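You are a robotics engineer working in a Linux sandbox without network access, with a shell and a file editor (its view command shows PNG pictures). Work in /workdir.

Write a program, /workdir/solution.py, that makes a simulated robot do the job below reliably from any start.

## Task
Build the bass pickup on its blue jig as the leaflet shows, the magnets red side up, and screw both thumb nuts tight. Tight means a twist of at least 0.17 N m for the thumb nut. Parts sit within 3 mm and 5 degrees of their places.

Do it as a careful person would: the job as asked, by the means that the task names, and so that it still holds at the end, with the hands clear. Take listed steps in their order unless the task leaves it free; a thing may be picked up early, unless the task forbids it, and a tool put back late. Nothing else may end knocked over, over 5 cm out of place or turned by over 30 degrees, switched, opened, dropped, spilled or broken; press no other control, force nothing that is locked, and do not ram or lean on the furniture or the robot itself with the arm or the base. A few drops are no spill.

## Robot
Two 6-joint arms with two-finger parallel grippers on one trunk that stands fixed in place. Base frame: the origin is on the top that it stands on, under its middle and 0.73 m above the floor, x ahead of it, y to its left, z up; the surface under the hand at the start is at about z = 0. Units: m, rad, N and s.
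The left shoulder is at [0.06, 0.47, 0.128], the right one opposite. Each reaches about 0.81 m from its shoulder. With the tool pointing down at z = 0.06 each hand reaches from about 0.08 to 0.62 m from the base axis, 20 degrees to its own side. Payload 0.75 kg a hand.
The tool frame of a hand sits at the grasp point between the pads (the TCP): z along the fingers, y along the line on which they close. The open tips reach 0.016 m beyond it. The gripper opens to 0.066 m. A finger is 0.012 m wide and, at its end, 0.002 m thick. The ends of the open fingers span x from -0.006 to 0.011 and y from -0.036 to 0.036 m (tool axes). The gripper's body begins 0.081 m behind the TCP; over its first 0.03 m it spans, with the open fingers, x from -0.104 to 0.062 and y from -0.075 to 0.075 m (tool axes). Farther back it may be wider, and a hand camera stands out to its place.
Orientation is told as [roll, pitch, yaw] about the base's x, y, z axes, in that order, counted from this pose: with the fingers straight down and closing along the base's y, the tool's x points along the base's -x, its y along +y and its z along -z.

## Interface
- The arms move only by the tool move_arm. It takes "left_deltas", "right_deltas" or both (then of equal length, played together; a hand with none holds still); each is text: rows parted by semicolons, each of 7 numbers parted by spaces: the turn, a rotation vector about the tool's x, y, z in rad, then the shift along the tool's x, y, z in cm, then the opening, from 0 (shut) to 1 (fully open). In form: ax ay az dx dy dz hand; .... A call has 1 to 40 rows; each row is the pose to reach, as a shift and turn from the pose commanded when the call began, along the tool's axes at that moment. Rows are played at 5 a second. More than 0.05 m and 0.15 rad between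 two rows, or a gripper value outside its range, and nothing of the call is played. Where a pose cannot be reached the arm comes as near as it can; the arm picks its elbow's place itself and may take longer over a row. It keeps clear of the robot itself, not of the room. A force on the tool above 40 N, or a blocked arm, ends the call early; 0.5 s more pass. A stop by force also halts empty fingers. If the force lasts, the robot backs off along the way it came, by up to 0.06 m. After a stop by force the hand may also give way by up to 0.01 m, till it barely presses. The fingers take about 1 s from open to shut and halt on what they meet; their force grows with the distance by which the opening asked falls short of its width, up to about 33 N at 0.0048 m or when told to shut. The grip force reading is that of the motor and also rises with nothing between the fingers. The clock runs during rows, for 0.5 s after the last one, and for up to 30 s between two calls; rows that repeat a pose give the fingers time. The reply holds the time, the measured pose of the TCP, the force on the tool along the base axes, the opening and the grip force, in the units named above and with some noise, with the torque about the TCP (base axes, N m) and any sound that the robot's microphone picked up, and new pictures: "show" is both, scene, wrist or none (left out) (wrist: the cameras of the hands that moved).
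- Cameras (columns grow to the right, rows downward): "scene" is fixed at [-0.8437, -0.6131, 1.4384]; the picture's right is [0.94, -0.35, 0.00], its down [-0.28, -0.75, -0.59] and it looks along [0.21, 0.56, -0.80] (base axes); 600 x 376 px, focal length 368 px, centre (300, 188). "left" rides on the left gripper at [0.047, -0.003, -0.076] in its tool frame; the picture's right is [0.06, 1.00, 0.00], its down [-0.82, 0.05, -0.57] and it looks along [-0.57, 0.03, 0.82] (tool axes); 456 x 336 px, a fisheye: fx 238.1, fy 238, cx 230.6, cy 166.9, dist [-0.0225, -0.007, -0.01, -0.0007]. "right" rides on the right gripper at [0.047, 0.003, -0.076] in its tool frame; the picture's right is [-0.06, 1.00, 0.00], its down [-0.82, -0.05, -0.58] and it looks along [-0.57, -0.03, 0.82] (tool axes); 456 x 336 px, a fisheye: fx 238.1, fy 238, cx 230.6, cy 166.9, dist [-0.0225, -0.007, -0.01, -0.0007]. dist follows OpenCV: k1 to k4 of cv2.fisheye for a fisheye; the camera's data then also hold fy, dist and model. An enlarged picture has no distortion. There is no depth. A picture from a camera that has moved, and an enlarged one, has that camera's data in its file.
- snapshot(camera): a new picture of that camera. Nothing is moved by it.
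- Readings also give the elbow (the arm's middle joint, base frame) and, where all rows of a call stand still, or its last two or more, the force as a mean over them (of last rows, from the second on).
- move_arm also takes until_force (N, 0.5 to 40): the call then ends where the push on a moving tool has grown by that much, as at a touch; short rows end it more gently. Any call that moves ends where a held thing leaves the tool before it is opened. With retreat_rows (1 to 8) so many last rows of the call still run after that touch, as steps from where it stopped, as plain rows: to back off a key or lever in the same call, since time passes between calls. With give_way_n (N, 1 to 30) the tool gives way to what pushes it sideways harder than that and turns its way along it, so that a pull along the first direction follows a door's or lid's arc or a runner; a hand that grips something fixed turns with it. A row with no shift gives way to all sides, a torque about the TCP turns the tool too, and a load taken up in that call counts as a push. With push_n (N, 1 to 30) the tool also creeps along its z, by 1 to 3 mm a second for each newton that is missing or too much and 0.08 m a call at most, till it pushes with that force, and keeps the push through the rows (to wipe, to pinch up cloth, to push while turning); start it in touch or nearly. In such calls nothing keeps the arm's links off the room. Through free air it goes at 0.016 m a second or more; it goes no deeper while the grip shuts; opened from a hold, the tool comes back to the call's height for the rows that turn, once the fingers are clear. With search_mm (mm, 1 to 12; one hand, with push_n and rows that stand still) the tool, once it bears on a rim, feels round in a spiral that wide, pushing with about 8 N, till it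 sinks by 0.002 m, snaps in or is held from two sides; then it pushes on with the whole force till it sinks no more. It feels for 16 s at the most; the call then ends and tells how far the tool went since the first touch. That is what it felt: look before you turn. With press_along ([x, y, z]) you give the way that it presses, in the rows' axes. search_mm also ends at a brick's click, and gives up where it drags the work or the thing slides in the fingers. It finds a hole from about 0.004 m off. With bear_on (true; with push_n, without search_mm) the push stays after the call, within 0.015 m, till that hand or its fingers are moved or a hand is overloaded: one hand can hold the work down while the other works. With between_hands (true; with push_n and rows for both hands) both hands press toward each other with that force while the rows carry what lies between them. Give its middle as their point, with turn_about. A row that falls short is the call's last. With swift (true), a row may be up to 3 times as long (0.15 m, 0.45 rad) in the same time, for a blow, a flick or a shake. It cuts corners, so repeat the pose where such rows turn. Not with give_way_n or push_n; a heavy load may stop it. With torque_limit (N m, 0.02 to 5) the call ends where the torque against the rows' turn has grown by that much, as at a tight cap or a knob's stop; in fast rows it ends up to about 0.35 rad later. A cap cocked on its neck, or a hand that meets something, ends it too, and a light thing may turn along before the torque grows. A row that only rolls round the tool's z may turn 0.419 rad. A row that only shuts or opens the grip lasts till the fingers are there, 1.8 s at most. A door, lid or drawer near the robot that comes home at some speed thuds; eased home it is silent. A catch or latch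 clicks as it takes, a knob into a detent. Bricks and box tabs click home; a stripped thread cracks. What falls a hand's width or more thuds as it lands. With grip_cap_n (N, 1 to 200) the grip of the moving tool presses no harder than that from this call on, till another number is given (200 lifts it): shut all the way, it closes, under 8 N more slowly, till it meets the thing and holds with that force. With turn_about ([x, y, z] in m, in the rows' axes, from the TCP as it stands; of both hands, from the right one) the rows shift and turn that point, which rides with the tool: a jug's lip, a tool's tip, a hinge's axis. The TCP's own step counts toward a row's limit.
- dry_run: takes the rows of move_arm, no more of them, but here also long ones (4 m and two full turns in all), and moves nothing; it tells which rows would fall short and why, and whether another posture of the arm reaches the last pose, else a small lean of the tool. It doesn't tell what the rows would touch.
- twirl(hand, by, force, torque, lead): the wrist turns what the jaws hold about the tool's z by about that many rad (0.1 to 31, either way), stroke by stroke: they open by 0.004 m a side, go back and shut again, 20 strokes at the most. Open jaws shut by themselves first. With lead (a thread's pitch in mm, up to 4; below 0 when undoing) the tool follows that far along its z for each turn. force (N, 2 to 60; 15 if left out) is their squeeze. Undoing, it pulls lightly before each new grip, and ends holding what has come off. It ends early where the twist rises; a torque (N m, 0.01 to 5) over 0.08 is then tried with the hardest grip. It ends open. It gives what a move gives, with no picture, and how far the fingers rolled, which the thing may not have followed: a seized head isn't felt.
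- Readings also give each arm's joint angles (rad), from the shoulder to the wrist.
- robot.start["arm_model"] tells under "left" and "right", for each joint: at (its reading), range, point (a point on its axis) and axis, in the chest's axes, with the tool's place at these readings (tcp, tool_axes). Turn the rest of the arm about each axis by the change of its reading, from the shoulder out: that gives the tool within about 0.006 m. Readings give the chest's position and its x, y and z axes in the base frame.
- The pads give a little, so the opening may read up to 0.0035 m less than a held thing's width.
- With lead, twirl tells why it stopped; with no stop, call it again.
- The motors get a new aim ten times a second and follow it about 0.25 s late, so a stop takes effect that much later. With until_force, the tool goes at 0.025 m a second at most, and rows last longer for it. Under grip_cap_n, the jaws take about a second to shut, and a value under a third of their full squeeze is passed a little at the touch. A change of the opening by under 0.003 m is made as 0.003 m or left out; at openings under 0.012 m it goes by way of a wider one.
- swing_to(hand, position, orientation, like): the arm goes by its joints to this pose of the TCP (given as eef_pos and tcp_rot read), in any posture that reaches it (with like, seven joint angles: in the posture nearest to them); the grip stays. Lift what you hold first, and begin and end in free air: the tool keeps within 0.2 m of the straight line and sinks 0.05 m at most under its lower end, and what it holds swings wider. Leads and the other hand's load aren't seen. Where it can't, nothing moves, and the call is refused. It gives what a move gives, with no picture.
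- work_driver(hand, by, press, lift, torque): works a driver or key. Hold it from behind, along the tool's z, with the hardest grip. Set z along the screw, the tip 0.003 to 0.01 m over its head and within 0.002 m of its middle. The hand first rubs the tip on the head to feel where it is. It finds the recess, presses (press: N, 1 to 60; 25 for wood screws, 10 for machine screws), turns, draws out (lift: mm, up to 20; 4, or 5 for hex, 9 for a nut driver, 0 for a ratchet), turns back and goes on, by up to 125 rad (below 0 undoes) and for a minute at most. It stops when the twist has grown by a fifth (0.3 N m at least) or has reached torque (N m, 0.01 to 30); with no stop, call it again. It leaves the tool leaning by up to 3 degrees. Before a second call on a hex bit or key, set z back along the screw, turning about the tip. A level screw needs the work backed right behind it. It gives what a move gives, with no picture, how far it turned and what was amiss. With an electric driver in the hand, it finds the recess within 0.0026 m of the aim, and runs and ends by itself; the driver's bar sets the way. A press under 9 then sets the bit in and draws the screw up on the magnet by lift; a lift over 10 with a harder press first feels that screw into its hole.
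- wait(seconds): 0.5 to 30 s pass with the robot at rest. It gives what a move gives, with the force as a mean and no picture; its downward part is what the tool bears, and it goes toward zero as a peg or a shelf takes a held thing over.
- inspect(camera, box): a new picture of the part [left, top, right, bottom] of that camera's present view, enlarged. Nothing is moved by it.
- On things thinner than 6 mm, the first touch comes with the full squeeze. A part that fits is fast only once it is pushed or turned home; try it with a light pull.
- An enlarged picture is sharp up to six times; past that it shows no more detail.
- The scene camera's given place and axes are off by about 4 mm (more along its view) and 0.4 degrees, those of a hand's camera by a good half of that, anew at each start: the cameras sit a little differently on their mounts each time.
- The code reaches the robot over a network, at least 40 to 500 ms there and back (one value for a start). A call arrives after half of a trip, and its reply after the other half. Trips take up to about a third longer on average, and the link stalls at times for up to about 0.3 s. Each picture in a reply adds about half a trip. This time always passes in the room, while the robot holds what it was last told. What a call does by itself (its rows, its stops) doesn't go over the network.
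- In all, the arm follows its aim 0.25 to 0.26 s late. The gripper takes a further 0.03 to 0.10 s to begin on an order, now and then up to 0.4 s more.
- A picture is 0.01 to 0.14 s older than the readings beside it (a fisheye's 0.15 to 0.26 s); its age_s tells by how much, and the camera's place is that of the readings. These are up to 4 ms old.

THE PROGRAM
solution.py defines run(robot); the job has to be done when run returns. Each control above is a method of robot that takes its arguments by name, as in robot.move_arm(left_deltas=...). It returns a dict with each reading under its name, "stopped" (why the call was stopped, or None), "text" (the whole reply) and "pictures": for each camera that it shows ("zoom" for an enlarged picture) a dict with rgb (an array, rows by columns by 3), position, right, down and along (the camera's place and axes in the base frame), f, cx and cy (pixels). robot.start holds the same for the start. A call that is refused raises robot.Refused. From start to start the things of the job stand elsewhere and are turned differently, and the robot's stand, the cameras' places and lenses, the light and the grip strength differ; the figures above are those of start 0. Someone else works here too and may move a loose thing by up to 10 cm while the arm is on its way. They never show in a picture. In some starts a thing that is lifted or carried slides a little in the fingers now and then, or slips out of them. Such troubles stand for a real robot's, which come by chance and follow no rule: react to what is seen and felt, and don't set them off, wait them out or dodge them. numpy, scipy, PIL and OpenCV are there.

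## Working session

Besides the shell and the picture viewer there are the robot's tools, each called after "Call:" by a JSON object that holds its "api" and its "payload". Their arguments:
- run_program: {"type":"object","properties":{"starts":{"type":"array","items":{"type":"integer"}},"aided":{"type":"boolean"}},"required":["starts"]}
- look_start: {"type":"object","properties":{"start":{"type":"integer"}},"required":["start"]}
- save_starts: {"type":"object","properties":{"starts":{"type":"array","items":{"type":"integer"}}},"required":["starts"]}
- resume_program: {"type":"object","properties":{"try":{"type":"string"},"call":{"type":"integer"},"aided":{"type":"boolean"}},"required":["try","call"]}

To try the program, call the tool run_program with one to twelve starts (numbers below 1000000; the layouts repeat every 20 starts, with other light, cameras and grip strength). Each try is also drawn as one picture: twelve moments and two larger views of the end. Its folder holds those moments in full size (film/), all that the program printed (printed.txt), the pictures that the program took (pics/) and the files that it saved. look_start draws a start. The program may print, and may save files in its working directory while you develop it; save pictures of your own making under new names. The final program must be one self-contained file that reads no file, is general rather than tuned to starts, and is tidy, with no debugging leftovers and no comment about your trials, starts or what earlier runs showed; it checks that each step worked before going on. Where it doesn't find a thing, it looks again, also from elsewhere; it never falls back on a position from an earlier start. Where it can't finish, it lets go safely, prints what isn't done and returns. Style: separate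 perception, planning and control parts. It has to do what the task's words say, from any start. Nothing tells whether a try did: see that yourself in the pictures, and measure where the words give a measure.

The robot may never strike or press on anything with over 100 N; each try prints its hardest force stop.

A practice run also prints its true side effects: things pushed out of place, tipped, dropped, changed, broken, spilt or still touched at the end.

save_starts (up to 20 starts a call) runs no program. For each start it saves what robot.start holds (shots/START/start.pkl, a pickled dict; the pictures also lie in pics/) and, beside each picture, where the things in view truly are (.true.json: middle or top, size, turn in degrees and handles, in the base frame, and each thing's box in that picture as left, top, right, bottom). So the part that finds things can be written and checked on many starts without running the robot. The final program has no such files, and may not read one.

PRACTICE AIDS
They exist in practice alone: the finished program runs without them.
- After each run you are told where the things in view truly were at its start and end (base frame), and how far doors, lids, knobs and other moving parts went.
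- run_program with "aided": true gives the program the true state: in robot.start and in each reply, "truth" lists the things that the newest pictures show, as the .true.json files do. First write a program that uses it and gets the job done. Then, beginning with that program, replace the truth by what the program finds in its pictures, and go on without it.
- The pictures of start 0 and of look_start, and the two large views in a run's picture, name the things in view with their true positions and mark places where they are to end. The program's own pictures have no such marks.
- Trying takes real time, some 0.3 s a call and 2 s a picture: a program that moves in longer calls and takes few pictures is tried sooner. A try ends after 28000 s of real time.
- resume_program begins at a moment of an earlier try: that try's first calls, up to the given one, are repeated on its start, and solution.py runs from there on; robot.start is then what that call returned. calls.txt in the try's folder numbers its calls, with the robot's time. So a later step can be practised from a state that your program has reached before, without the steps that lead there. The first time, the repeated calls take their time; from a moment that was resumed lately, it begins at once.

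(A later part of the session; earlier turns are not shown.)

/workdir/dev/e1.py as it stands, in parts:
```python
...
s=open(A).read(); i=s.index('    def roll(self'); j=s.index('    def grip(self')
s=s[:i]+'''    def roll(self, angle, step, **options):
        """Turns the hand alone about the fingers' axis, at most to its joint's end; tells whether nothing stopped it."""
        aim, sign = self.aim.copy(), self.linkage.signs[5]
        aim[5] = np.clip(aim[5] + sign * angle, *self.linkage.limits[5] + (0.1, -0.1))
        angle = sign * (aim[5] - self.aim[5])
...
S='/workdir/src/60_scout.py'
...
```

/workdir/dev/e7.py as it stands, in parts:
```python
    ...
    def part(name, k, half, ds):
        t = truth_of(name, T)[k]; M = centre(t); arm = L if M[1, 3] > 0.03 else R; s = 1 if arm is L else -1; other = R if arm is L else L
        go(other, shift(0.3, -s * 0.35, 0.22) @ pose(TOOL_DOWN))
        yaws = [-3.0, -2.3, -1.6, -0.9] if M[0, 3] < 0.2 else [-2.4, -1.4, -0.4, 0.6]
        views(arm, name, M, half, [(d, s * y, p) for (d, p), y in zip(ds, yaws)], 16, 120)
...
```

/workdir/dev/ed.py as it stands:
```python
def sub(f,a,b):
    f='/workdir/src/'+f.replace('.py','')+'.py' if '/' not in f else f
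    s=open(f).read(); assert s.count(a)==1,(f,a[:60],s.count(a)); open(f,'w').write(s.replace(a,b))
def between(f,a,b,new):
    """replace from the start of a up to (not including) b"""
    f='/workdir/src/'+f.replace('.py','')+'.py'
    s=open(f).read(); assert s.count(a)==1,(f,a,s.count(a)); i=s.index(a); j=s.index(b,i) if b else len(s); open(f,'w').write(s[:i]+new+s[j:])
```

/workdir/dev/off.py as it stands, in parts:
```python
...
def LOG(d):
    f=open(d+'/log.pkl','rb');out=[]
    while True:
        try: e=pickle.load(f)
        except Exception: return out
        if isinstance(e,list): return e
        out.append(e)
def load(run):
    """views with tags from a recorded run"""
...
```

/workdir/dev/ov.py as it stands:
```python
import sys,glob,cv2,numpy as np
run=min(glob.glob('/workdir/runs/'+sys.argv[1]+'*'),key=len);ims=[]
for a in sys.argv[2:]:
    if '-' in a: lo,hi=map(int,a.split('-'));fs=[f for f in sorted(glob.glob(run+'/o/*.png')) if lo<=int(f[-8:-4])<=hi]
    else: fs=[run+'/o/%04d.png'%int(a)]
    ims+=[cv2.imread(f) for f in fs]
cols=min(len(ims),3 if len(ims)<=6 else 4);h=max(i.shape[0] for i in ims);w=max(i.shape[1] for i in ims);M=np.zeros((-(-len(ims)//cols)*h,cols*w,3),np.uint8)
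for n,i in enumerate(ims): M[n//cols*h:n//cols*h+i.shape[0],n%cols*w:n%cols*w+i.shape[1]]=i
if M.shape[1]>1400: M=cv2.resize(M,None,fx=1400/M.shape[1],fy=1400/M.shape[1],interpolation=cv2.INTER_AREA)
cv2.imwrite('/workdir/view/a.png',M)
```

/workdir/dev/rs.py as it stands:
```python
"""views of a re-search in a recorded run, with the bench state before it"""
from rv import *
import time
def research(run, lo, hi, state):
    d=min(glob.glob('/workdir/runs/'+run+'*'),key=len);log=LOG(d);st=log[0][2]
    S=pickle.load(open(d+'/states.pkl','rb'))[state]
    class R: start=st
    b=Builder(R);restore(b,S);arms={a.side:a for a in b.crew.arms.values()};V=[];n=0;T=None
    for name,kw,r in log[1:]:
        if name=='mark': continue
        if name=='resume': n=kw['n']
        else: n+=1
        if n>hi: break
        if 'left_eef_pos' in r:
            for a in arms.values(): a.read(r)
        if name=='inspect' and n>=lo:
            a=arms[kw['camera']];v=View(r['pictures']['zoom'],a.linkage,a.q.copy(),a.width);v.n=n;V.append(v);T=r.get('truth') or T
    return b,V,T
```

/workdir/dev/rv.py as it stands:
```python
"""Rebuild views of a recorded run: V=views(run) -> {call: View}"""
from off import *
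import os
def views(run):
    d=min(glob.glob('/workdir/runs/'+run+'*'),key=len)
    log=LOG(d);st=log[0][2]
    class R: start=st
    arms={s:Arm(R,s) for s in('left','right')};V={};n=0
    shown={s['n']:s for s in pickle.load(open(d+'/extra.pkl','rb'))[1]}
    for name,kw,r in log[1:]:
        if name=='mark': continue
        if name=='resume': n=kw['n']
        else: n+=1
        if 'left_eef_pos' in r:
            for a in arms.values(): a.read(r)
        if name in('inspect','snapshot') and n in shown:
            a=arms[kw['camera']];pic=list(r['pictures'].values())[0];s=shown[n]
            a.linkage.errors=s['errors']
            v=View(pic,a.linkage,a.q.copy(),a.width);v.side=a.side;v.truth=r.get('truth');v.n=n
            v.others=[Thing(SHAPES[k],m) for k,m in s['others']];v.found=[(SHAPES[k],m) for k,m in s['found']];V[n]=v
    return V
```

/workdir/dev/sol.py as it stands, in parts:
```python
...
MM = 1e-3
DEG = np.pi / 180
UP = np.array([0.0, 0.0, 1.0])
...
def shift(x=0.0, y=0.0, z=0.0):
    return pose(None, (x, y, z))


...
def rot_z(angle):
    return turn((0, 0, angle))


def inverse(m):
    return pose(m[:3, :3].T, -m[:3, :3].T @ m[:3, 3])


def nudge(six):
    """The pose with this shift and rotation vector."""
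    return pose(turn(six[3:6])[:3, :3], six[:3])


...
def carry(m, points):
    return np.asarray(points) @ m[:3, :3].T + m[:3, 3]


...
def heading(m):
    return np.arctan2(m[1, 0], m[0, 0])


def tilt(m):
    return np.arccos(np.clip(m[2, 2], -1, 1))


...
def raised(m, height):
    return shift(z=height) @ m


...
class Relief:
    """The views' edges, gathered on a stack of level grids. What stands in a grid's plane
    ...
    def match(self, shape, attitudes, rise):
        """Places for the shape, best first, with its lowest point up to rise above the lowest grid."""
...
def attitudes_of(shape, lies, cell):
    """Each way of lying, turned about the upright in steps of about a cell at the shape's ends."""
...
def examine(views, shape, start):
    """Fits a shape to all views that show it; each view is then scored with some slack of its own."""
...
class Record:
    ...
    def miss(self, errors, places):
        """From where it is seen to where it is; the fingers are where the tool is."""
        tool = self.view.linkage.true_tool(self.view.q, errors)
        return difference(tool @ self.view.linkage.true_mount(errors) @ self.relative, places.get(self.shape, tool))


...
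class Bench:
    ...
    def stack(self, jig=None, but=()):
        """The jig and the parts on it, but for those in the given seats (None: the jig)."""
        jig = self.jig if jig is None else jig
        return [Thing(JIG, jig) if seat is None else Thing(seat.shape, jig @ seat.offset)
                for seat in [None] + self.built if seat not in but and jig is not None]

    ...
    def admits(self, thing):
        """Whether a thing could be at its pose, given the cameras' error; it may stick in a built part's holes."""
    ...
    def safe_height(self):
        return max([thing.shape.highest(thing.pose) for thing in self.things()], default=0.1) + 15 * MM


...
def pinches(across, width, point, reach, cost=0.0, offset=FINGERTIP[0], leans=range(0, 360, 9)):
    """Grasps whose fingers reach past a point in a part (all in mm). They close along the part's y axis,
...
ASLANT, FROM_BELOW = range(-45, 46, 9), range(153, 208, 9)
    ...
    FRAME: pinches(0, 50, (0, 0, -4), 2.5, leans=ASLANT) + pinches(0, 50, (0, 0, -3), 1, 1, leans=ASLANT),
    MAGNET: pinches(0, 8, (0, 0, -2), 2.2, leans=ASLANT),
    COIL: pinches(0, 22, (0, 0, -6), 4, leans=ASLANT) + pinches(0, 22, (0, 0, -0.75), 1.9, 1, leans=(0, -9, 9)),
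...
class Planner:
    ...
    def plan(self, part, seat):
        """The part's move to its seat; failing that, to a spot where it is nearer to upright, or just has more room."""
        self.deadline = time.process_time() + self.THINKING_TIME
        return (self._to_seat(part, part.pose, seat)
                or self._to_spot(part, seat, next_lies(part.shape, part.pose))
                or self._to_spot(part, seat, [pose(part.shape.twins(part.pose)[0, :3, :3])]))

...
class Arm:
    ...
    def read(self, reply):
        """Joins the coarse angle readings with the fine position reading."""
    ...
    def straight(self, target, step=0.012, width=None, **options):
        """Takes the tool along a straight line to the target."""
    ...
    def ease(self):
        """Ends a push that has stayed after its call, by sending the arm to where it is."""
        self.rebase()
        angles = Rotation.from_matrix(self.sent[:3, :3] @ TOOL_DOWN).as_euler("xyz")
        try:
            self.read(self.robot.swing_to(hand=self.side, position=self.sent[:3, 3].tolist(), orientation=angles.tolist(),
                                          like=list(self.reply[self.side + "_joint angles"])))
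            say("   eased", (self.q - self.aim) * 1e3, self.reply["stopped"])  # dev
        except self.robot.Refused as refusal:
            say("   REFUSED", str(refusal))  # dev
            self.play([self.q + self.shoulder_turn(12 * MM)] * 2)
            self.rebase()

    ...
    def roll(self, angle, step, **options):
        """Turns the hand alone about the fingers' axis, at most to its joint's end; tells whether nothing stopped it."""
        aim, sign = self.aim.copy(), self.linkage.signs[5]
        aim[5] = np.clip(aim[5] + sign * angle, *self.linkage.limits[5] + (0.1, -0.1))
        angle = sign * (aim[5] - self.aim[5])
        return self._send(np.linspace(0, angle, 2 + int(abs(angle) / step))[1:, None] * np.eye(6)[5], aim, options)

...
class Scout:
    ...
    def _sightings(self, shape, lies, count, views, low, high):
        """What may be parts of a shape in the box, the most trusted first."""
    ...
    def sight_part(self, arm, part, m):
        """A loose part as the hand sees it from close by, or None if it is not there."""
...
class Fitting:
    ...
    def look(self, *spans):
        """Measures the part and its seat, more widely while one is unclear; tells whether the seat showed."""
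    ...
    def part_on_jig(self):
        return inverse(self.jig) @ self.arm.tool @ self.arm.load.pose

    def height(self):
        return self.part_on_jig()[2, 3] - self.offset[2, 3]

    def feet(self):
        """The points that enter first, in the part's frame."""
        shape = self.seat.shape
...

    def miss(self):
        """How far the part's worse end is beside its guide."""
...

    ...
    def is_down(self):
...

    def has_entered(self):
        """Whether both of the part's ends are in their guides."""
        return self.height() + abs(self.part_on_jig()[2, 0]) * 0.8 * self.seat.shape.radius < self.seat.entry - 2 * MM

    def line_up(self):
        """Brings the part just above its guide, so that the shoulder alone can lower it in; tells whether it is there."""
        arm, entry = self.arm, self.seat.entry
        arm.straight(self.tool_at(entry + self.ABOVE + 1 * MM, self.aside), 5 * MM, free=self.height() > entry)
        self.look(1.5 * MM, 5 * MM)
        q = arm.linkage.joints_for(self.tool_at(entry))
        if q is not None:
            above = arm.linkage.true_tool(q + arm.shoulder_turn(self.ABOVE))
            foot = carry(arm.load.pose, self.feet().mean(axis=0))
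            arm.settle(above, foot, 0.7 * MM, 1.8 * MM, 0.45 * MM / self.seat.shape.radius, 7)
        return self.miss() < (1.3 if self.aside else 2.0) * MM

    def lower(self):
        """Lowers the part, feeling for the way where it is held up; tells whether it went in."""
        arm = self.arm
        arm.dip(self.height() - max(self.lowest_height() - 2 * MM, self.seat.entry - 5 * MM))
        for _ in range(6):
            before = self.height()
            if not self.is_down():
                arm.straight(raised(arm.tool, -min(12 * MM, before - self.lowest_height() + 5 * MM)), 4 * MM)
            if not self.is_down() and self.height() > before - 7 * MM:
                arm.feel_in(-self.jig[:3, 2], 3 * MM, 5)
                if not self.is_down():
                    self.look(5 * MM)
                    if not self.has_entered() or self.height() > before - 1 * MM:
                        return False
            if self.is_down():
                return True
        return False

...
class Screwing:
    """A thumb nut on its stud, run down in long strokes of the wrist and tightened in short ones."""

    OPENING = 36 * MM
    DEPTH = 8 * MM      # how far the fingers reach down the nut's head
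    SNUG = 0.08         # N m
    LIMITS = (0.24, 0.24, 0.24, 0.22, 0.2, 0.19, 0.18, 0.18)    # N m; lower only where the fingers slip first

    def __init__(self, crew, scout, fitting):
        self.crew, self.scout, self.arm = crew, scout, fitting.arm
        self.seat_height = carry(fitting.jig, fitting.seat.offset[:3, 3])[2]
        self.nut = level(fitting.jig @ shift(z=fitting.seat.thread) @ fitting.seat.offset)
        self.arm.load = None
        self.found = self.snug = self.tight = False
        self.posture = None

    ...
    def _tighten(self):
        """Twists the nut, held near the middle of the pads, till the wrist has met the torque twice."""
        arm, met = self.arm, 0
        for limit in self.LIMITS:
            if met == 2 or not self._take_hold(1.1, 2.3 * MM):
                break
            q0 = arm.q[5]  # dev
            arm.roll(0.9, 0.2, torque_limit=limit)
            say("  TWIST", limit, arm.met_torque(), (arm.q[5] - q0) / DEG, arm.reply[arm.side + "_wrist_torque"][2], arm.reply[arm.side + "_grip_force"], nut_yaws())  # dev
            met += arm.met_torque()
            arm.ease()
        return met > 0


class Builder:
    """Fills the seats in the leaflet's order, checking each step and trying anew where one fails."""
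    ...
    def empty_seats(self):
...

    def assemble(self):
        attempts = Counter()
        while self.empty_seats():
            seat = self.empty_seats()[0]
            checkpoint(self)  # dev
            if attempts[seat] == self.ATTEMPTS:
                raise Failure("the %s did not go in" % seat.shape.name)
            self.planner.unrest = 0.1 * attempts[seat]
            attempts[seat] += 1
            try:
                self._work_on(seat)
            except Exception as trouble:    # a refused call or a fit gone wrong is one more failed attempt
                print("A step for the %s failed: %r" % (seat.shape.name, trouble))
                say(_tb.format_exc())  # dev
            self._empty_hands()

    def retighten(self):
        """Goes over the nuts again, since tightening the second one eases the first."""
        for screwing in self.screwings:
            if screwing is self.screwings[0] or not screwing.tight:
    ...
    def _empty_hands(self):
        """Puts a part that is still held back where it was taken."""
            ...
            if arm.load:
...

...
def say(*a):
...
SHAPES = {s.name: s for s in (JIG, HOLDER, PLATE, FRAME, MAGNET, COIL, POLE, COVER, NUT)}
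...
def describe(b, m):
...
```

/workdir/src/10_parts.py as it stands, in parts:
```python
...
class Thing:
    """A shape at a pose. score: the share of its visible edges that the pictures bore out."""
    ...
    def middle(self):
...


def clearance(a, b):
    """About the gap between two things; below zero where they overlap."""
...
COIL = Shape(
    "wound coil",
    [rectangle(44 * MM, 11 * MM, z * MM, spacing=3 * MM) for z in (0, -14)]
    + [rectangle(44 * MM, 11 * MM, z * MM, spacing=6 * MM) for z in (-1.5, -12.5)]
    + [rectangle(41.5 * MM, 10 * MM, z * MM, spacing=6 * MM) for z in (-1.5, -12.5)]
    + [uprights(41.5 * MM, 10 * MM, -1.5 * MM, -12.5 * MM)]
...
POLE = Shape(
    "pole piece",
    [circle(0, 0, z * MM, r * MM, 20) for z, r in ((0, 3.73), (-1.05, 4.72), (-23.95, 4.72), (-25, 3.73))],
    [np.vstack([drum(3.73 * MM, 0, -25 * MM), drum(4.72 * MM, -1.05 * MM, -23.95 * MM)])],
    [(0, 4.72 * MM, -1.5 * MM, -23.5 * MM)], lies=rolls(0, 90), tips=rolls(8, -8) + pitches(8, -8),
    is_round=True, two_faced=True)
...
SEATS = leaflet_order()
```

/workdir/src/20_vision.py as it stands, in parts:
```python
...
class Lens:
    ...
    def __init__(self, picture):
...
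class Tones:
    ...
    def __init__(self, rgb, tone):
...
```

```bash
cd /workdir/runs; grep -n -B8 -A5 -E "   in [-0-9.]+ [-0-9.]+ (6\.[34]|4\.[23]|3\.[34])" 022_start*/dev.txt | cut -c1-170 | grep -v "^--" | head -90
```

```text
022_start0/dev.txt-94-[169 366s]   stack spacer frame 0.77 120 [-0.4 -0.7 -0.9 -0.4 1.2 2.3]
022_start0/dev.txt-95-[171 368s]   held bar magnet 0.73 81 [-0.1 0.0 0.2 -15.7 14.1 2.2]
022_start0/dev.txt-96-[171 368s]   stack spacer frame 0.70 91 [0.5 0.3 0.0 0.2 -0.0 -0.1]
022_start0/dev.txt-97-[174 373s]    settle 3 True [0.5 -0.0 0.7 -4.7 -22.0 -2.3]
022_start0/dev.txt-98-[175 375s]   in 9.69 6.36 1.71
022_start0/dev.txt-99-[176 377s]   in 9.04 6.36 3.86
022_start0/dev.txt-100-[177 394s]    felt ([-2.2 -0.4 -3.0]) [3.4 -4.0 5.8] 6.70
022_start0/dev.txt-101-[178 395s]    eased [0.0 0.1 -0.5 -1.2 1.8 -1.4] None
022_start0/dev.txt:102:[178 395s]   in 6.05 6.36 4.28
022_start0/dev.txt:103:[178 395s]   in 6.05 6.36 4.28
022_start0/dev.txt-104-[182 400s]   stack spacer frame 0.83 219 [0.2 -0.5 0.1 2.6 -1.1 -4.7]
022_start0/dev.txt-105-[182 400s]   seated bar magnet 0.97 89 [-0.2 0.4 2.0 0.5 1.7 0.6] 2
022_start0/dev.txt-106-[182 400s]   stack spacer frame 0.83 219 [0.2 -0.5 0.1 2.6 -1.1 -4.7]
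022_start0/dev.txt-107-[182 400s]   seated bar magnet 0.77 104 [0.0 0.1 5.5 0.3 -2.2 9.1] 3
022_start0/dev.txt-108-[184 404s]   stack spacer frame 0.75 182 [0.7 -0.4 -0.2 1.1 -0.4 -3.6]
022_start17/dev.txt-178-[285 578s]   stack wound coil 0.88 35 [0.5 -0.2 -1.5 0.0 -0.3 0.9]
022_start17/dev.txt-179-[287 580s]   held pole piece 0.64 79 [0.1 0.5 -0.2 6.0 -10.1 -0.0]
022_start17/dev.txt-180-[287 580s]   stack wound coil 0.93 29 [0.6 0.2 -0.4 0.2 -0.4 0.5]
022_start17/dev.txt-181-[288 582s]    settle 1 True [-0.5 -0.4 1.7 1.6 -0.8 -1.5]
022_start17/dev.txt-182-[289 584s]   in 22.21 7.04 1.37
022_start17/dev.txt-183-[290 586s]   in 21.67 7.04 1.62
022_start17/dev.txt-184-[291 594s]    STOP row 2 (right hand): it sank and bears again, or is held from two sides ()
022_start17/dev.txt-185-[291 594s]    felt ([1.0 5.8 -14.8]) [1.8 2.0 1.9] 8.20
022_start17/dev.txt:186:[291 594s]   in 6.57 7.04 6.41
022_start17/dev.txt:187:[291 594s]   in 6.57 7.04 6.41
022_start17/dev.txt-188-[295 599s]   stack wound coil 0.89 53 [-1.3 -1.0 0.2 0.1 -0.1 5.1]
022_start17/dev.txt-189-[295 599s]   seated pole piece 0.98 40 [-0.2 0.3 0.9 -0.3 -1.1 -0.0] 7
022_start17/dev.txt-190-[295 599s] === STATE 8 real 1007
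022_start17/dev.txt-191-[295 599s] MOVE pole piece 8 [262.8 -71.7 24.5] (right seat cost 0.34 lean 9.00 9.00 open 23.50 drop 6.24 [328.2 37.9 74.8])
022_start17/dev.txt-192-[297 602s]   sight pole piece 0.80 86 [0.2 -1.3 -1.4 -2.9 -0.2 0.0]
022_start4/dev.txt-35-[97 212s]    settle 1 True [-0.4 0.1 0.2 2.7 3.3 0.9]
022_start4/dev.txt-36-[98 214s]   gripped 49.30 33.10 [0.0 0.3 0.2 -4.6 -1.4 0.7]
022_start4/dev.txt-37-[101 218s]   held baseplate 0.90 114 [0.0 0.0 0.4 6.0 4.7 -1.7]
022_start4/dev.txt-38-[101 218s]   stack jig 0.98 81 [1.4 -0.2 -1.1 -0.5 1.3 -0.8]
022_start4/dev.txt-39-[103 220s]   held baseplate 0.90 112 [0.1 -0.0 0.0 1.1 0.1 -0.1]
022_start4/dev.txt-40-[103 220s]   stack jig 0.99 74 [0.2 0.1 0.2 -1.0 0.2 0.8]
022_start4/dev.txt-41-[105 223s]    settle 2 True [-0.1 0.3 -0.9 -0.5 0.7 1.5]
022_start4/dev.txt-42-[106 225s]   in 26.69 3.26 0.98
022_start4/dev.txt:43:[107 227s]   in 26.59 3.26 3.48
022_start4/dev.txt-44-[108 235s]    STOP row 2 (left hand): it sank and bears again, or is held from two sides ()
022_start4/dev.txt-45-[108 235s]    felt ([-2.0 4.2 -23.1]) [0.5 -1.4 1.3] 49.30
022_start4/dev.txt-46-[108 235s]   in 3.27 3.26 0.92
022_start4/dev.txt-47-[108 235s]   in 3.27 3.26 0.92
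022_start4/dev.txt-48-[112 240s]   stack jig 0.88 156 [-0.2 0.4 0.4 -1.2 -3.2 -0.3]
022_start7/dev.txt-202-[363 717s]    eased [0.7 0.4 -1.9 -0.5 2.3 2.0] None
022_start7/dev.txt-203-[363 717s]   in 21.24 8.03 10.57
022_start7/dev.txt-204-[364 717s]   held pole piece 0.84 62 [-0.2 -0.0 0.8 -1.1 2.0 0.0]
022_start7/dev.txt-205-[364 717s]   stack wound coil 0.43 32 [-0.3 -0.4 -0.3 0.1 0.0 2.1]
022_start7/dev.txt-206-[366 719s]   held pole piece 0.83 76 [-0.0 -0.1 0.1 0.7 -7.5 -0.2]
022_start7/dev.txt-207-[366 719s]   stack wound coil 0.86 23 [0.7 1.3 0.2 0.0 0.1 -7.7]
022_start7/dev.txt-208-[366 719s]    settle 0 True [0.6 0.3 -0.1 -10.2 4.5 -8.9]
022_start7/dev.txt-209-[367 722s]   in 21.20 8.83 0.71
022_start7/dev.txt:210:[368 724s]   in 13.46 8.83 3.49
022_start7/dev.txt:211:[368 724s]   in 13.46 8.83 3.49
022_start7/dev.txt:212:[368 724s]   in 13.46 8.83 3.49
022_start7/dev.txt:213:[369 726s]   in 11.77 8.83 3.44
022_start7/dev.txt-214-[370 742s]    felt ([-0.4 0.0 -4.5]) [-1.3 4.1 2.8] 8.20
022_start7/dev.txt-215-[371 743s]    eased [-0.2 0.5 -1.2 0.2 1.5 -0.2] None
022_start7/dev.txt:216:[371 743s]   in 7.61 8.83 3.39
022_start7/dev.txt:217:[371 743s]   in 7.61 8.83 3.39
022_start7/dev.txt-218-[375 748s]   stack wound coil 0.89 86 [1.8 -0.6 1.9 -1.7 0.2 1.6]
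022_start7/dev.txt-219-[375 748s]   seated pole piece 0.93 40 [-0.1 0.4 -1.0 0.6 -0.6 0.0] 6
022_start7/dev.txt-220-[375 748s] === STATE 7 real 1155
022_start7/dev.txt-221-[375 748s] MOVE pole piece 7 [280.1 -215.9 24.5] (right seat cost 1.17 lean 18.00 18.00 open 23.50 drop 6.87 [300.9 109.9 73.8])
022_start7/dev.txt-222-[378 757s]   sight pole piece 0.90 83 [-0.5 0.0 -0.3 1.1 1.4 0.0]
022_start7/dev.txt-297-[479 954s]    settle 0 True [0.1 -0.8 -0.2 -1.2 -2.5 -1.0]
022_start7/dev.txt-298-[480 956s]   gripped 8.20 33.10 [-0.6 0.3 -0.4 -4.4 -0.5 -1.4]
022_start7/dev.txt-299-[483 963s]   held pole piece 0.79 57 [0.8 0.0 -1.0 6.4 255.8 -0.8]
022_start7/dev.txt-300-[483 963s]   stack wound coil 0.83 44 [0.4 1.3 -1.9 -0.2 0.0 -1.7]
022_start7/dev.txt-301-[485 965s]   held pole piece 0.79 56 [0.0 0.0 -0.0 -1.1 0.2 0.0]
022_start7/dev.txt-302-[485 965s]   stack wound coil 0.89 54 [1.1 -0.2 0.0 0.2 -0.1 1.0]
022_start7/dev.txt-303-[489 972s]    settle 4 True [0.4 0.5 -0.1 14.3 -2.3 5.9]
022_start7/dev.txt-304-[490 974s]   in 20.98 7.11 0.40
022_start7/dev.txt:305:[491 976s]   in 20.90 7.11 4.26
022_start7/dev.txt-306-[492 986s]    STOP row 2 (right hand): it sank and bears again, or is held from two sides ()
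022_start7/dev.txt-307-[492 986s]    felt ([-2.2 -4.8 -15.3]) [-0.7 -2.2 1.9] 8.20
022_start7/dev.txt-308-[492 986s]   in 5.51 7.11 0.96
022_start7/dev.txt-309-[492 986s]   in 5.51 7.11 0.96
022_start7/dev.txt-310-[496 990s]   stack wound coil 0.95 88 [0.7 0.3 0.1 -0.2 -0.8 1.2]
```

```bash
cd /workdir/dev; cat > e.py <<'EOF'
from ed import *
sub('40_plan','MAGNET: pinches(0, 8, (0, 0, -2), 2.2, leans=ASLANT),','MAGNET: pinches(0, 8, (0, 0, -2), 2.2, leans=ASLANT) + pinches(0, 8, (7, 0, -1.8), 1.7, 2, leans=ASLANT),')
sub('70_job','''    def has_entered(self):
        """Whether both of the part's ends are in their guides."""
        return self.height() + abs(self.part_on_jig()[2, 0]) * 0.8 * self.seat.shape.radius < self.seat.entry - 2 * MM

    def line_up(self):
        """Brings the part just above its guide, so that the shoulder alone can lower it in; tells whether it is there."""
        arm, entry = self.arm, self.seat.entry
        arm.straight(''','''    def end_heights(self):
        return (carry(self.part_on_jig(), self.feet()) - carry(self.offset, self.feet()))[:, 2]

    def has_entered(self):
        """Whether both of the part's ends are in their guides."""
        return self.end_heights().max() < self.seat.entry - 2 * MM

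    def sits(self):
        """Whether the lowered part is in its guide: not beside it, and not hung up by one end."""
        if self.seat.shape.is_round:
            return self.miss() < 7.5 * MM
        self.look(5 * MM)
        say("  sits", self.miss() * 1e3, self.end_heights() * 1e3, self.part_on_jig()[2, 0] / DEG)  # dev
        return self.miss() < 3.5 * MM and (abs(self.part_on_jig()[2, 0]) < 4 * DEG or self.has_entered() and self.seat.guide)

    def line_up(self):
        """Brings the part just above its guide, so that the shoulder alone can lower it in; tells whether it is there."""
        arm, entry = self.arm, self.seat.entry
        if self.end_heights().min() < entry - 1 * MM:
            arm.straight(raised(arm.tool, entry + self.ABOVE - self.end_heights().min()), 5 * MM)
        arm.straight(''')
sub('70_job',' and (abs(self.part_on_jig()[2, 0]) < 4 * DEG or self.has_entered() and self.seat.guide)',' and abs(self.part_on_jig()[2, 0]) < 4.5 * DEG')
sub('70_job','return self.miss() < (1.3 if self.aside else 2.0) * MM','return self.miss() < (1.3 if self.aside else 2.0) * MM and self.height() < entry + self.ABOVE + 4 * MM')
sub('70_job','''            if self.is_down():
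                return True
        return False''','''            if self.is_down():
                return self.sits()
        return False''')
between('70_job','    LIMITS = (','\n    def __init__(self, crew, scout','''    # Torque limit (N m) and pace (rad a row) of the tightening strokes. Fingers that slip pass on more at a higher pace.
    STROKES = ((0.24, 0.2), (0.24, 0.2), (0.24, 0.25), (0.24, 0.3), (0.22, 0.3), (0.21, 0.35), (0.2, 0.4), (0.19, 0.4))
''')
sub('70_job','for limit in self.LIMITS:','for limit, pace in self.STROKES:')
sub('70_job','arm.roll(0.9, 0.2, torque_limit=limit)','arm.roll(0.9, pace, torque_limit=limit)')
sub('70_job','''            self._empty_hands()

    def retighten''','''            self._empty_hands()
            wanted = {seat.shape for seat in self.empty_seats()}
            self.bench.loose = [part for part in self.bench.loose if part.shape in wanted]

    def retighten''')
sub('50_arm','''        except self.robot.Refused as refusal:
            say("   REFUSED", str(refusal))  # dev
''','''        except self.robot.Refused:
            say("   REFUSED", str(_sys.exc_info()[1]))  # dev
''')
EOF
python3 e.py; cd ..; python3 build.py; cd dev; python3 nuts.py 022_start10 022_start0 022_start2 022_start7 | cut -c1-200
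```

```text
## 022_start10
489 l lim 0.08 - roll -327.5 dp [ 0.5 -0.1 -0.5] w 22.7>22.7 F 25 tq -0.02>0.07 f [ 1. -1.  1.] | nut    0.0 z 72.0
495 l lim 0.08 - roll -330.9 dp [-0.1 -0.2 -0.3] w 22.7>22.7 F 25 tq -0.01>0.04 f [0. 1. 1.] | nut   28.0 z 71.0
503 l lim 0.08 - roll -327.4 dp [-0.5 -0.5 -0.4] w 23.1>22.7 F 25 tq 0.00>0.05 f [0. 1. 0.] | nut   34.0 z 70.0
509 l lim 0.08 - roll -330.8 dp [ 0.1  0.1 -0.4] w 22.7>22.7 F 25 tq -0.04>0.06 f [ 0. -1.  0.] | nut   29.0 z 69.0
517 l lim 0.08 - roll -330.3 dp [ 0.2  0.3 -0.5] w 22.4>22.7 F 25 tq 0.03>0.01 f [-0.  0.  0.] | nut   28.0 z 68.0
524 l lim 0.08 - roll -330.8 dp [-0.1 -0.1 -0.4] w 23.1>23.1 F 25 tq 0.00>0.06 f [-0.  1. -0.] | nut   29.0 z 67.0
530 l lim 0.08 T roll -211.4 dp [-0.1  0.6 -0.3] w 22.7>22.7 F 25 tq 0.02>-0.08 f [ 1. -2.  2.] | nut  152.0 z 66.0
539 l lim 0.24 - roll  -51.0 dp [-1.6 -1.3 -0.3] w 22.4>22.7 F 25 tq 0.00>0.14 f [-2. -1. -2.] | nut  -29.0 z 66.0
548 l lim 0.24 T roll  -14.1 dp [-1.7  1.3 -0.1] w 22.7>22.7 F 25 tq -0.02>-0.14 f [-0. -0.  7.] | nut   -6.0 z 66.0
556 l lim 0.24 - roll  -50.5 dp [ 0.6 -1.   0.2] w 22.7>22.7 F 25 tq -0.02>0.14 f [ 0.  1. -3.] | nut   -7.0 z 66.0
565 l lim 0.22 T roll  -32.2 dp [ 0.5 -0.7 -0.2] w 22.7>22.7 F 26 tq -0.05>-0.08 f [-0.  1.  2.] | nut   -3.0 z 66.0
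590 r lim 0.08 - roll  330.9 dp [-0.2  0.  -0.3] w 22.7>22.7 F 25 tq 0.00>0.07 f [ 2.  2. -0.] | nut    0.0 z 72.0
596 r lim 0.08 - roll  330.8 dp [ 0.2  0.  -0.3] w 23.1>22.7 F 25 tq -0.06>0.04 f [1. 2. 1.] | nut   28.0 z 71.0
603 r lim 0.08 - roll  333.0 dp [ 0.  -0.1 -1. ] w 22.7>22.7 F 25 tq -0.03>0.03 f [ 0. -0.  0.] | nut   27.0 z 70.0
609 r lim 0.08 - roll  331.1 dp [ 0.   0.1 -0.5] w 22.7>22.7 F 25 tq -0.02>0.08 f [0. 0. 1.] | nut   30.0 z 69.0
615 r lim 0.08 - roll  331.0 dp [ 0.2 -0.1 -0.5] w 22.7>22.7 F 24 tq -0.02>0.06 f [-0.  1.  0.] | nut   28.0 z 68.0
621 r lim 0.08 - roll  330.8 dp [-0.4  0.2 -0.5] w 22.7>22.7 F 25 tq 0.01>0.06 f [ 2.  3. -0.] | nut   29.0 z 67.0
627 r lim 0.08 T roll  183.1 dp [-1.9 -1.8 -0.2] w 22.7>22.7 F 26 tq -0.04>-0.13 f [ 1.  0. -0.] | nut -174.0 z 66.0
635 r lim 0.24 T roll   23.5 dp [ 0.5 -0.2  0. ] w 22.7>22.7 F 25 tq 0.00>-0.14 f [-1. -2.  1.] | nut  -22.0 z 66.0
643 r lim 0.24 - roll   50.9 dp [1.5 0.  0.3] w 22.7>22.7 F 25 tq 0.05>0.18 f [-0. -3. -1.] | nut   -1.0 z 66.0
651 r lim 0.24 T roll   34.0 dp [ 3.8 -2.2  0.2] w 22.7>22.7 F 25 tq -0.03>-0.18 f [-1. -2.  1.] | nut   -1.0 z 66.0
## 022_start0
588 l lim 0.08 - roll -331.1 dp [-0.1 -0.1 -0.3] w 22.6>22.6 F 33 tq 0.00>0.03 f [ 2. -3.  0.]
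598 l lim 0.08 - roll -327.8 dp [-0.1 -0.1 -0.6] w 22.9>22.6 F 33 tq 0.06>0.04 f [-0.  0.  0.]
605 l lim 0.08 - roll -326.0 dp [ 0.5  0.6 -0.9] w 22.6>22.6 F 33 tq 0.03>0.02 f [ 1. -2.  0.]
612 l lim 0.08 - roll -326.9 dp [-0.5 -0.4 -1.1] w 22.6>22.6 F 33 tq 0.04>0.06 f [-1.  1. -0.]
620 l lim 0.08 - roll -329.3 dp [-0.2  0.2 -0.7] w 22.9>22.9 F 33 tq -0.01>0.10 f [ 1. -1. -1.]
627 l lim 0.08 - roll -331.2 dp [-0.2 -0.2 -0.8] w 22.6>22.6 F 33 tq 0.02>0.04 f [ 0.  0. -1.]
633 l lim 0.08 T roll  -57.1 dp [ 0.1  0.  -0.1] w 22.6>22.2 F 33 tq -0.05>-0.15 f [-1.  1. -0.]
641 l lim 0.24 - roll  -50.4 dp [ 0.5 -1.5  0.1] w 22.9>22.6 F 33 tq 0.02>0.28 f [ 1. -2. -1.]
650 l lim 0.24 T roll  -11.7 dp [ 0.4 -0.1  0. ] w 22.6>22.9 F 32 tq 0.01>-0.16 f [-1.  1.  0.]
657 l lim 0.24 T roll   -9.4 dp [0.2 0.4 0. ] w 22.6>22.9 F 34 tq -0.04>-0.14 f [-0.  0.  1.]
684 r lim 0.08 - roll  330.8 dp [ 0.3 -0.2 -0.7] w 22.9>22.9 F 33 tq -0.08>0.05 f [-1. -1. -1.] | nut    0.0 z 72.0
694 r lim 0.08 - roll  332.0 dp [ 0.2 -0.1 -0.7] w 22.6>22.6 F 33 tq 0.03>0.08 f [0. 1. 0.] | nut   28.0 z 71.0
703 r lim 0.08 - roll  331.6 dp [ 0.5 -0.2 -0.5] w 22.6>22.6 F 34 tq -0.02>0.08 f [ 0. -0.  1.] | nut   28.0 z 70.0
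712 r lim 0.08 - roll  330.1 dp [ 0.   0.2 -0.3] w 22.9>22.9 F 33 tq 0.00>0.01 f [2. 2. 0.] | nut   30.0 z 69.0
720 r lim 0.08 - roll  328.8 dp [-0.1  0.  -0.4] w 22.6>22.6 F 32 tq -0.04>0.05 f [0. 1. 0.] | nut   33.0 z 68.0
730 r lim 0.08 - roll  329.9 dp [-0.2  0.  -0.4] w 22.2>22.6 F 33 tq 0.03>0.04 f [ 1.  1. -0.] | nut   28.0 z 67.0
736 r lim 0.08 T roll  179.3 dp [-1.1 -1.1 -0.3] w 22.9>22.9 F 33 tq -0.06>-0.04 f [-0.  0. -0.] | nut -179.0 z 66.0
745 r lim 0.24 - roll   51.2 dp [ 0.8 -0.4 -0.3] w 22.6>22.6 F 34 tq 0.06>0.18 f [0. 2. 5.] | nut  -39.0 z 66.0
754 r lim 0.24 - roll   50.7 dp [ 1.7  0.7 -1. ] w 22.6>22.6 F 33 tq 0.05>0.05 f [ 0. -1. -1.] | nut  -17.0 z 66.0
764 r lim 0.24 - roll   50.8 dp [ 1.3  0.9 -0.4] w 22.9>22.6 F 33 tq 0.02>0.19 f [1. 1. 1.]
## 022_start2
546 l lim 0.08 - roll -331.3 dp [-0.1  0.  -0.6] w 22.7>22.4 F 29 tq 0.00>0.05 f [ 1. -1. -0.] | nut    0.0 z 72.0
553 l lim 0.08 - roll -331.5 dp [ 0.2 -0.2 -0.8] w 22.7>22.7 F 29 tq -0.02>0.07 f [-0. -1. -2.] | nut   30.0 z 71.0
559 l lim 0.08 - roll -330.5 dp [ 0.2  0.5 -0.7] w 22.9>22.9 F 29 tq 0.03>0.08 f [ 2. -2. -0.] | nut   29.0 z 70.0
566 l lim 0.08 - roll -329.3 dp [-0.1  0.1 -0.5] w 22.7>22.4 F 29 tq 0.02>0.05 f [ 1. -2.  0.] | nut   31.0 z 69.0
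572 l lim 0.08 - roll -330.9 dp [ 0.   0.  -0.6] w 22.7>22.7 F 30 tq -0.01>0.04 f [ 0. -1. -1.] | nut   30.0 z 68.0
580 l lim 0.08 - roll -330.7 dp [ 0.1  0.1 -0.4] w 22.7>22.9 F 29 tq 0.02>0.04 f [ 1. -1. -0.] | nut   28.0 z 67.0
587 l lim 0.08 T roll -198.4 dp [ 0.   0.6 -0.3] w 22.7>22.7 F 29 tq 0.03>-0.11 f [-1.  1.  1.] | nut  164.0 z 66.0
595 l lim 0.24 - roll  -50.6 dp [-1.7 -0.6  0. ] w 22.9>22.7 F 29 tq -0.03>0.14 f [-2.  2.  6.] | nut  -26.0 z 66.0
603 l lim 0.24 - roll  -51.2 dp [-1.5 -1.3 -0.6] w 22.7>22.9 F 29 tq -0.01>0.03 f [ 0. -1.  2.] | nut  -13.0 z 66.0
611 l lim 0.24 - roll  -50.8 dp [-0.7 -1.5  0.2] w 22.9>22.9 F 29 tq 0.04>0.22 f [-2. -1.  5.] | nut   -4.0 z 66.0
619 l lim 0.22 T roll  -12.2 dp [-0.2 -0.2 -0.2] w 22.4>22.9 F 29 tq -0.03>-0.05 f [-2.  2. -2.] | nut   -2.0 z 66.0
627 l lim 0.20 T roll  -15.6 dp [ 1.6  0.3 -0.1] w 22.4>22.7 F 29 tq 0.02>-0.13 f [-1.  3.  1.] | nut   -1.0 z 66.0
654 r lim 0.08 - roll  330.7 dp [ 0.   0.  -0.5] w 22.7>22.7 F 29 tq -0.01>0.06 f [ 0. -2. -1.] | nut    0.0 z 72.0
662 r lim 0.08 - roll  325.7 dp [-0.7  0.3 -0.7] w 22.7>22.4 F 29 tq 0.02>0.03 f [-1. -0. -0.] | nut   35.0 z 71.0
671 r lim 0.08 - roll  331.9 dp [ 0.2 -0.1 -0.5] w 22.7>22.7 F 29 tq 0.06>0.07 f [-0.  1.  0.] | nut   30.0 z 70.0
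678 r lim 0.08 - roll  330.7 dp [ 0.   0.1 -0.6] w 22.7>22.9 F 30 tq -0.01>0.05 f [-0.  1. -0.] | nut   28.0 z 69.0
## 022_start7
604 l lim 0.08 - roll -330.5 dp [-0.1  0.1 -0.8] w 22.6>22.6 F 33 tq -0.07>0.05 f [-0. -1.  0.] | nut    0.0 z 72.0
610 l lim 0.08 - roll -330.4 dp [-0.1  0.  -0.5] w 22.6>22.6 F 33 tq -0.03>0.05 f [ 0. -2.  1.] | nut   29.0 z 71.0
616 l lim 0.08 - roll -330.5 dp [ 0.1  0.2 -0.6] w 22.2>22.2 F 33 tq -0.05>0.05 f [ 1. -3. -0.] | nut   29.0 z 70.0
623 l lim 0.08 - roll -329.2 dp [ 0.1 -0.1 -0.6] w 22.6>22.6 F 33 tq -0.02>0.02 f [ 1. -2.  1.] | nut   32.0 z 69.0
631 l lim 0.08 - roll -331.1 dp [ 0.3  0.  -0.6] w 22.6>22.6 F 33 tq 0.04>0.07 f [ 2. -1.  0.] | nut   28.0 z 68.0
637 l lim 0.08 - roll -331.0 dp [ 0.2  0.3 -0.8] w 22.6>22.2 F 33 tq -0.03>0.07 f [ 0. -3. -0.] | nut   29.0 z 67.0
643 l lim 0.08 T roll -182.8 dp [-0.2  0.4 -0.3] w 22.6>22.6 F 33 tq -0.07>-0.10 f [ 0. -1.  2.] | nut -180.0 z 66.0
654 l lim 0.24 - roll  -50.9 dp [-1.  -1.2 -0.3] w 22.6>22.6 F 32 tq 0.03>0.13 f [ 1. -0.  0.] | nut  -39.0 z 66.0
663 l lim 0.24 - roll  -51.2 dp [-0.2 -1.6 -0.3] w 22.6>22.6 F 33 tq 0.07>0.07 f [ 0. -1.  1.] | nut  -11.0 z 66.0
673 l lim 0.24 - roll  -50.6 dp [ 0.  -2.  -0.3] w 22.6>22.6 F 33 tq 0.05>0.13 f [ 2. -3. -1.] | nut   -9.0 z 66.0
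681 l lim 0.22 T roll  -45.2 dp [ 0.3 -2.3 -0.2] w 23.0>22.6 F 33 tq 0.05>-0.09 f [2. 1. 0.] | nut   -3.0 z 66.0
690 l lim 0.20 T roll  -12.7 dp [ 0.4 -0.3 -0.1] w 22.6>22.6 F 33 tq 0.02>-0.06 f [ 2. -2. -0.] | nut    0.0 z 66.0
```

```bash
cd /workdir/dev; cat > a.py <<'EOF'
from rs import *
import re,sol
for run in ('022_start4','022_start8','022_start3','022_start1','022_start0'):
    d=min(glob.glob('/workdir/runs/'+run+'*'),key=len)
    L=open(d+'/dev.txt').read().split('\n');S=pickle.load(open(d+'/states.pkl','rb'))
    for k,l in enumerate(L):
        m=re.match(r'\[(\d+) \d+s\]  stock (wound coil|bar magnet)',l)
        if m and int(m[1])>min(S) and 'seated' in L[k-1]:
            n=int(m[1]);lo=int(re.match(r'\[(\d+)',L[k-1])[1])+1
            b,V,T=research(run,lo,n,n);sh=SHAPES[m[2]];prev=[t for t in S[max(q for q in S if q<n)]['loose']]
            b.bench.loose=[t for t in b.bench.loose if not (t.shape is sh and not any(np.allclose(t.pose,p[1]) for p in prev))]
            seat=[s for s in SEATS if s not in b.bench.built][0];c=carry(b.bench.jig,seat.offset[:3,3])
            print(run,n,l[:120]);print('   truth',[(np.round(np.array(t['centre'])*1e3),t['tilt']) for t in T if t['name']==sh.name])
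            t=time.time();F=b.scout._sightings(sh,sh.lies,16,V,np.r_[c[:2]-.07,0],np.r_[c[:2]+.07,b.bench.safe_height()]);print('   %.1fs'%(time.time()-t),[round(tilt(f.pose)/DEG) for f in F[:2]])
            if F:
                b.bench.loose.append(F[0]);t=time.time();mv=b.planner.plan(F[0],seat);print('   plan',mv and describe(b,mv),time.time()-t)
EOF
python3 a.py
```

```text
022_start4 221 [221 443s]  stock wound coil ((0.47 348 61 89) (0.38 349 20 80) (0.27 346 43 87))
   truth [(array([326.,  48.,  58.]), 3), (array([304., -91.,  22.]), 33)]
 stock wound coil 4 ((0.29 349 31 81))
   4.8s []
022_start8 272 [272 572s]  stock wound coil ((0.21 348 58 87) (0.19 310 -11 90) (0.16 306 44 70))
   truth [(array([333.,  25.,  58.]), 3), (array([ 431., -178.,   21.]), 0)]
 stock wound coil 4 ((0.87 334 22 58) (0.87 334 22 58) (0.77 334 22 58) (0.38 338 60 53))
   4.4s [0, 0]
   plan ['left', 'seat', 'cost', np.float64(0.013623098981252843), 'lean', np.float64(0.0008551164300274538), np.float64(0.0), 'open', 36.0, 'drop', 0.0, array([332.24,  34.99,  70.5 ])] 0.0203244686126709Traceback (most recent call last):
  File "/workdir/dev/a.py", line 10, in <module>
    b,V,T=research(run,lo,n,n);sh=SHAPES[m[2]];prev=[t for t in S[max(q for q in S if q<n)]['loose']]
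          ~~~~~~~~^^^^^^^^^^^^
  File "/workdir/dev/rs.py", line 6, in research
    S=pickle.load(open(d+'/states.pkl','rb'))[state]
      ~~~~~~~~~~~~~~~~~~~~~~~~~~~~~~~~~~~~~~~^^^^^^^
KeyError: 386
```

```bash
cd /workdir/dev; cat > b.py <<'EOF'
from rv import *
import re,sol
sol.say=lambda *a:None
for run in ['022_start%d'%s for s in (0,1,2,3,4,6,7,8,10,13,16,17)]:
    d=min(glob.glob('/workdir/runs/'+run+'*'),key=len);V=views(run);o=''
    class R: start=LOG(d)[0][2]
    b=Builder(R);ST=pickle.load(open(d+'/states.pkl','rb'))
    for l in open(d+'/dev.txt'):
        m=re.match(r'\[(\d+) \d+s\]\s+sight (wound coil|pole piece) ([\d.]+) \d+ \[(.*)\]',l)
        if not m or int(m[1]) not in V: continue
        n=int(m[1]);v=V[n];sh,fp=v.found[0];start=fp@inverse(nudge(np.array(m[4].split(),float)*1e-3))
        if sh is POLE and float(m[3])>=0.8: continue
        class A: look_at=staticmethod(lambda *a:v)
        keep=v.others;b.bench.things=lambda but=None:keep
        f=b.scout.sight_part(A,Thing(sh,start),start)
        c=[np.array(t['centre']) for t in v.truth if t['name']==sh.name];e=lambda p:min([np.linalg.norm(x-carry(p,sh.middle)) for x in c]+[.099])*1e3
        o+=' %s%d:%s/e%.0f>%s'%(sh.name[0],n,m[3][2:],e(fp),'%.0f/e%.0f/t%.0f'%(f.score*100,e(f.pose),tilt(f.pose)/DEG) if f else 'X')
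    print(run[4:],o)
EOF
python3 b.py
```

```text
start0  w226:94/e9>94/e9/t39 w228:92/e9>92/e9/t39 w252:70/e6>62/e6/t22 w256:94/e6>94/e6/t22 w277:90/e9>90/e9/t0 p425:72/e7>72/e7/t0 p448:74/e9>74/e9/t0 p492:72/e9>72/e9/t0
start1 
start2  w193:85/e3>85/e3/t90 w213:88/e7>88/e7/t91 w236:95/e4>95/e4/t90 w260:08/e93>X w273:93/e5>93/e5/t21 w291:94/e4>94/e4/t0 p367:74/e5>72/e5/t0 p397:73/e4>73/e4/t0 p439:78/e4>78/e4/t0
start3  w207:95/e11>95/e11/t29 w233:49/e27>82/e9/t10 w236:39/e28>66/e29/t10 w332:64/e29>84/e10/t171 w334:65/e29>93/e10/t9 w400:22/e36>58/e49/t78
start4  w177:60/e20>89/e1/t14 w225:47/e38>X w228:28/e33>X w233:87/e1>87/e1/t29 w343:44/e8>80/e2/t31 w356:88/e1>88/e1/t21
start6  w190:50/e3>X w214:65/e3>65/e3/t0 p237:79/e4>79/e4/t0 p261:74/e3>75/e3/t0 p352:79/e6>79/e6/t0 p372:73/e5>73/e5/t0 p397:25/e99>X p446:40/e99>X p459:33/e99>X p472:51/e99>X p474:26/e99>X
start7  w197:95/e3>95/e3/t0 w208:89/e3>89/e3/t22 w212:96/e3>96/e3/t22 w232:92/e3>92/e3/t0 w258:66/e2>66/e2/t0 w284:10/e68>X w296:91/e2>91/e2/t22 w312:90/e4>90/e4/t0 p476:79/e3>80/e3/t0 p520:76/e3>76/e3/t0
start8  w228:64/e18>89/e3/t10 w276:95/e8>95/e8/t0 w383:94/e8>94/e8/t22 w386:94/e9>94/e9/t22
start10  w189:90/e4>90/e4/t26 w192:90/e4>90/e4/t26 w215:87/e4>87/e4/t20 w217:87/e4>87/e4/t20 w233:92/e4>92/e4/t0 p274:79/e2>79/e2/t0 p394:76/e5>76/e5/t0
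start13  w186:88/e7>88/e7/t0 w212:91/e3>91/e3/t90 w233:90/e7>89/e7/t90 w253:93/e5>93/e5/t90 w271:89/e5>89/e5/t0 p343:71/e8>71/e8/t0 p397:74/e8>74/e8/t0 p416:71/e6>71/e6/t0 p442:39/e99>X p456:78/e7>78/e7/t0 p482:18/e43>X p530:41/e99>X
start16  w189:93/e2>94/e2/t20 w210:80/e3>80/e3/t169 w212:89/e4>89/e4/t179 w214:93/e4>92/e4/t180 w230:90/e4>90/e4/t180 w250:88/e6>88/e6/t180 w270:96/e3>96/e3/t90
start17  w196:89/e5>89/e5/t24 w226:90/e4>90/e4/t0 p257:74/e5>84/e5/t8 p326:78/e4>78/e4/t0 p345:77/e4>77/e4/t0 p372:30/e99>X p375:77/e4>77/e4/t0 p398:29/e99>X p403:24/e68>X p450:52/e99>X p452:45/e99>X
```

```bash
cd /workdir/dev; cat > a.py <<'EOF'
from rs import *
b,V,T=research('022_start4',212,221,221)
b.bench.loose=[t for t in b.bench.loose if not (t.shape is COIL and t.middle[2]>0.05)]
st=b.bench.stack()
for v in V: v.others=st+b.bench.fixed+b.bench.loose
f=examine(V,COIL,shift(.326,.048,.065)@rot_z(-85*DEG));print(f.score,b.bench.admits(f),[(o.shape.name,round(clearance(f,o)*1e3,1)) for o in st])
c=carry(b.bench.jig,SEATS[4].offset[:3,3]);low,high=np.r_[c[:2]-.07,0],np.r_[c[:2]+.07,b.bench.safe_height()]
shape=COIL;lies=COIL.lies
cell=float(np.clip(shape.radius/20,1.25*MM,2.5*MM));tallest=max(np.ptp(carry(lie,shape.corners)[:,2]) for lie in lies);border=np.array([1,1,0])*(shape.radius+3*cell)
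relief=Relief(V,shape.tone,low-border,high+border+UP*tallest,cell,st)
P=relief.match(shape,attitudes_of(shape,lies,cell),high[2]-low[2]);print(len(P))
for m in P[:12]:
    t=Thing(COIL,m);print(t.middle*1e3,round(heading(m)/DEG),round(tilt(m)/DEG),b.bench.admits(t),[round(clearance(t,o)*1e3,1) for o in st],round(examine(V,COIL,m).score,2))
EOF
python3 a.py; python3 ov.py 022_start6 190 214; cp ../view/a.png ../view/b.png;  python3 ov.py 022_start0 252 256; cp ../view/a.png ../view/c.png; python3 ov.py 022_start7 258; python3 -c "
import cv2,numpy as np
I=[cv2.imread('/workdir/view/%s.png'%k) for k in 'bca'];w=max(i.shape[1] for i in I)
cv2.imwrite('/workdir/view/a.png',np.vstack([np.pad(i,((0,0),(0,w-i.shape[1]),(0,0))) for i in I]))"
```

```text
0.8818133446009538 True [('jig', np.float64(1.2)), ('baseplate', np.float64(3.6)), ('spacer frame', np.float64(-2.8)), ('bar magnet', np.float64(0.1)), ('bar magnet', np.float64(-1.6))]
46
[328.81  47.16  53.95] 97 9 False [np.float64(-3.3), np.float64(-0.7), np.float64(-4.1), np.float64(-3.6), np.float64(-3.9)] 0.88
[328.81  65.52  56.77] 92 20 False [np.float64(-5.5), np.float64(4.1), np.float64(-3.9), np.float64(-3.7), np.float64(-2.7)] 0.51
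[328.81  28.81  53.95] 97 9 False [np.float64(-3.3), np.float64(-0.7), np.float64(-5.2), np.float64(-1.3), np.float64(-3.8)] 0.66
[308.15  33.4   40.18] 88 9 False [np.float64(-10.9), np.float64(-2.7), np.float64(-4.6), np.float64(-2.7), np.float64(-2.2)] 0.0
[331.1    8.16  53.95] 97 9 False [np.float64(-3.3), np.float64(-0.7), np.float64(-4.6), np.float64(-4.3), np.float64(-5.3)] 0.45
[303.57  -3.32  38.41] 88 20 False [np.float64(-10.9), np.float64(-5.2), np.float64(-4.0), np.float64(1.0), np.float64(1.1)] 0.14
[305.86  54.05  43.  ] 88 20 False [np.float64(-7.9), np.float64(-5.4), np.float64(-4.0), np.float64(-2.1), np.float64(-0.8)] 0.26
[308.15  15.04  44.77] 88 9 False [np.float64(-9.9), np.float64(-3.4), np.float64(-4.0), np.float64(-3.6), np.float64(-2.4)] 0.26
[305.86  72.4   43.  ] 92 20 False [np.float64(-7.9), np.float64(-5.4), np.float64(-4.9), np.float64(-3.0), np.float64(-3.0)] 0.3
[356.34  76.99  29.36] 92 90 False [np.float64(-10.7), np.float64(2.1), np.float64(2.1), np.float64(21.6), np.float64(22.4)] 0.49
[312.74 109.12  33.95] 148 90 False [np.float64(-10.6), np.float64(-3.9), np.float64(-2.4), np.float64(13.9), np.float64(31.5)] 0.12
[358.64 -10.2   24.77] 88 90 False [np.float64(-10.9), np.float64(5.3), np.float64(6.7), np.float64(24.8), np.float64(24.3)] 0.64
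```

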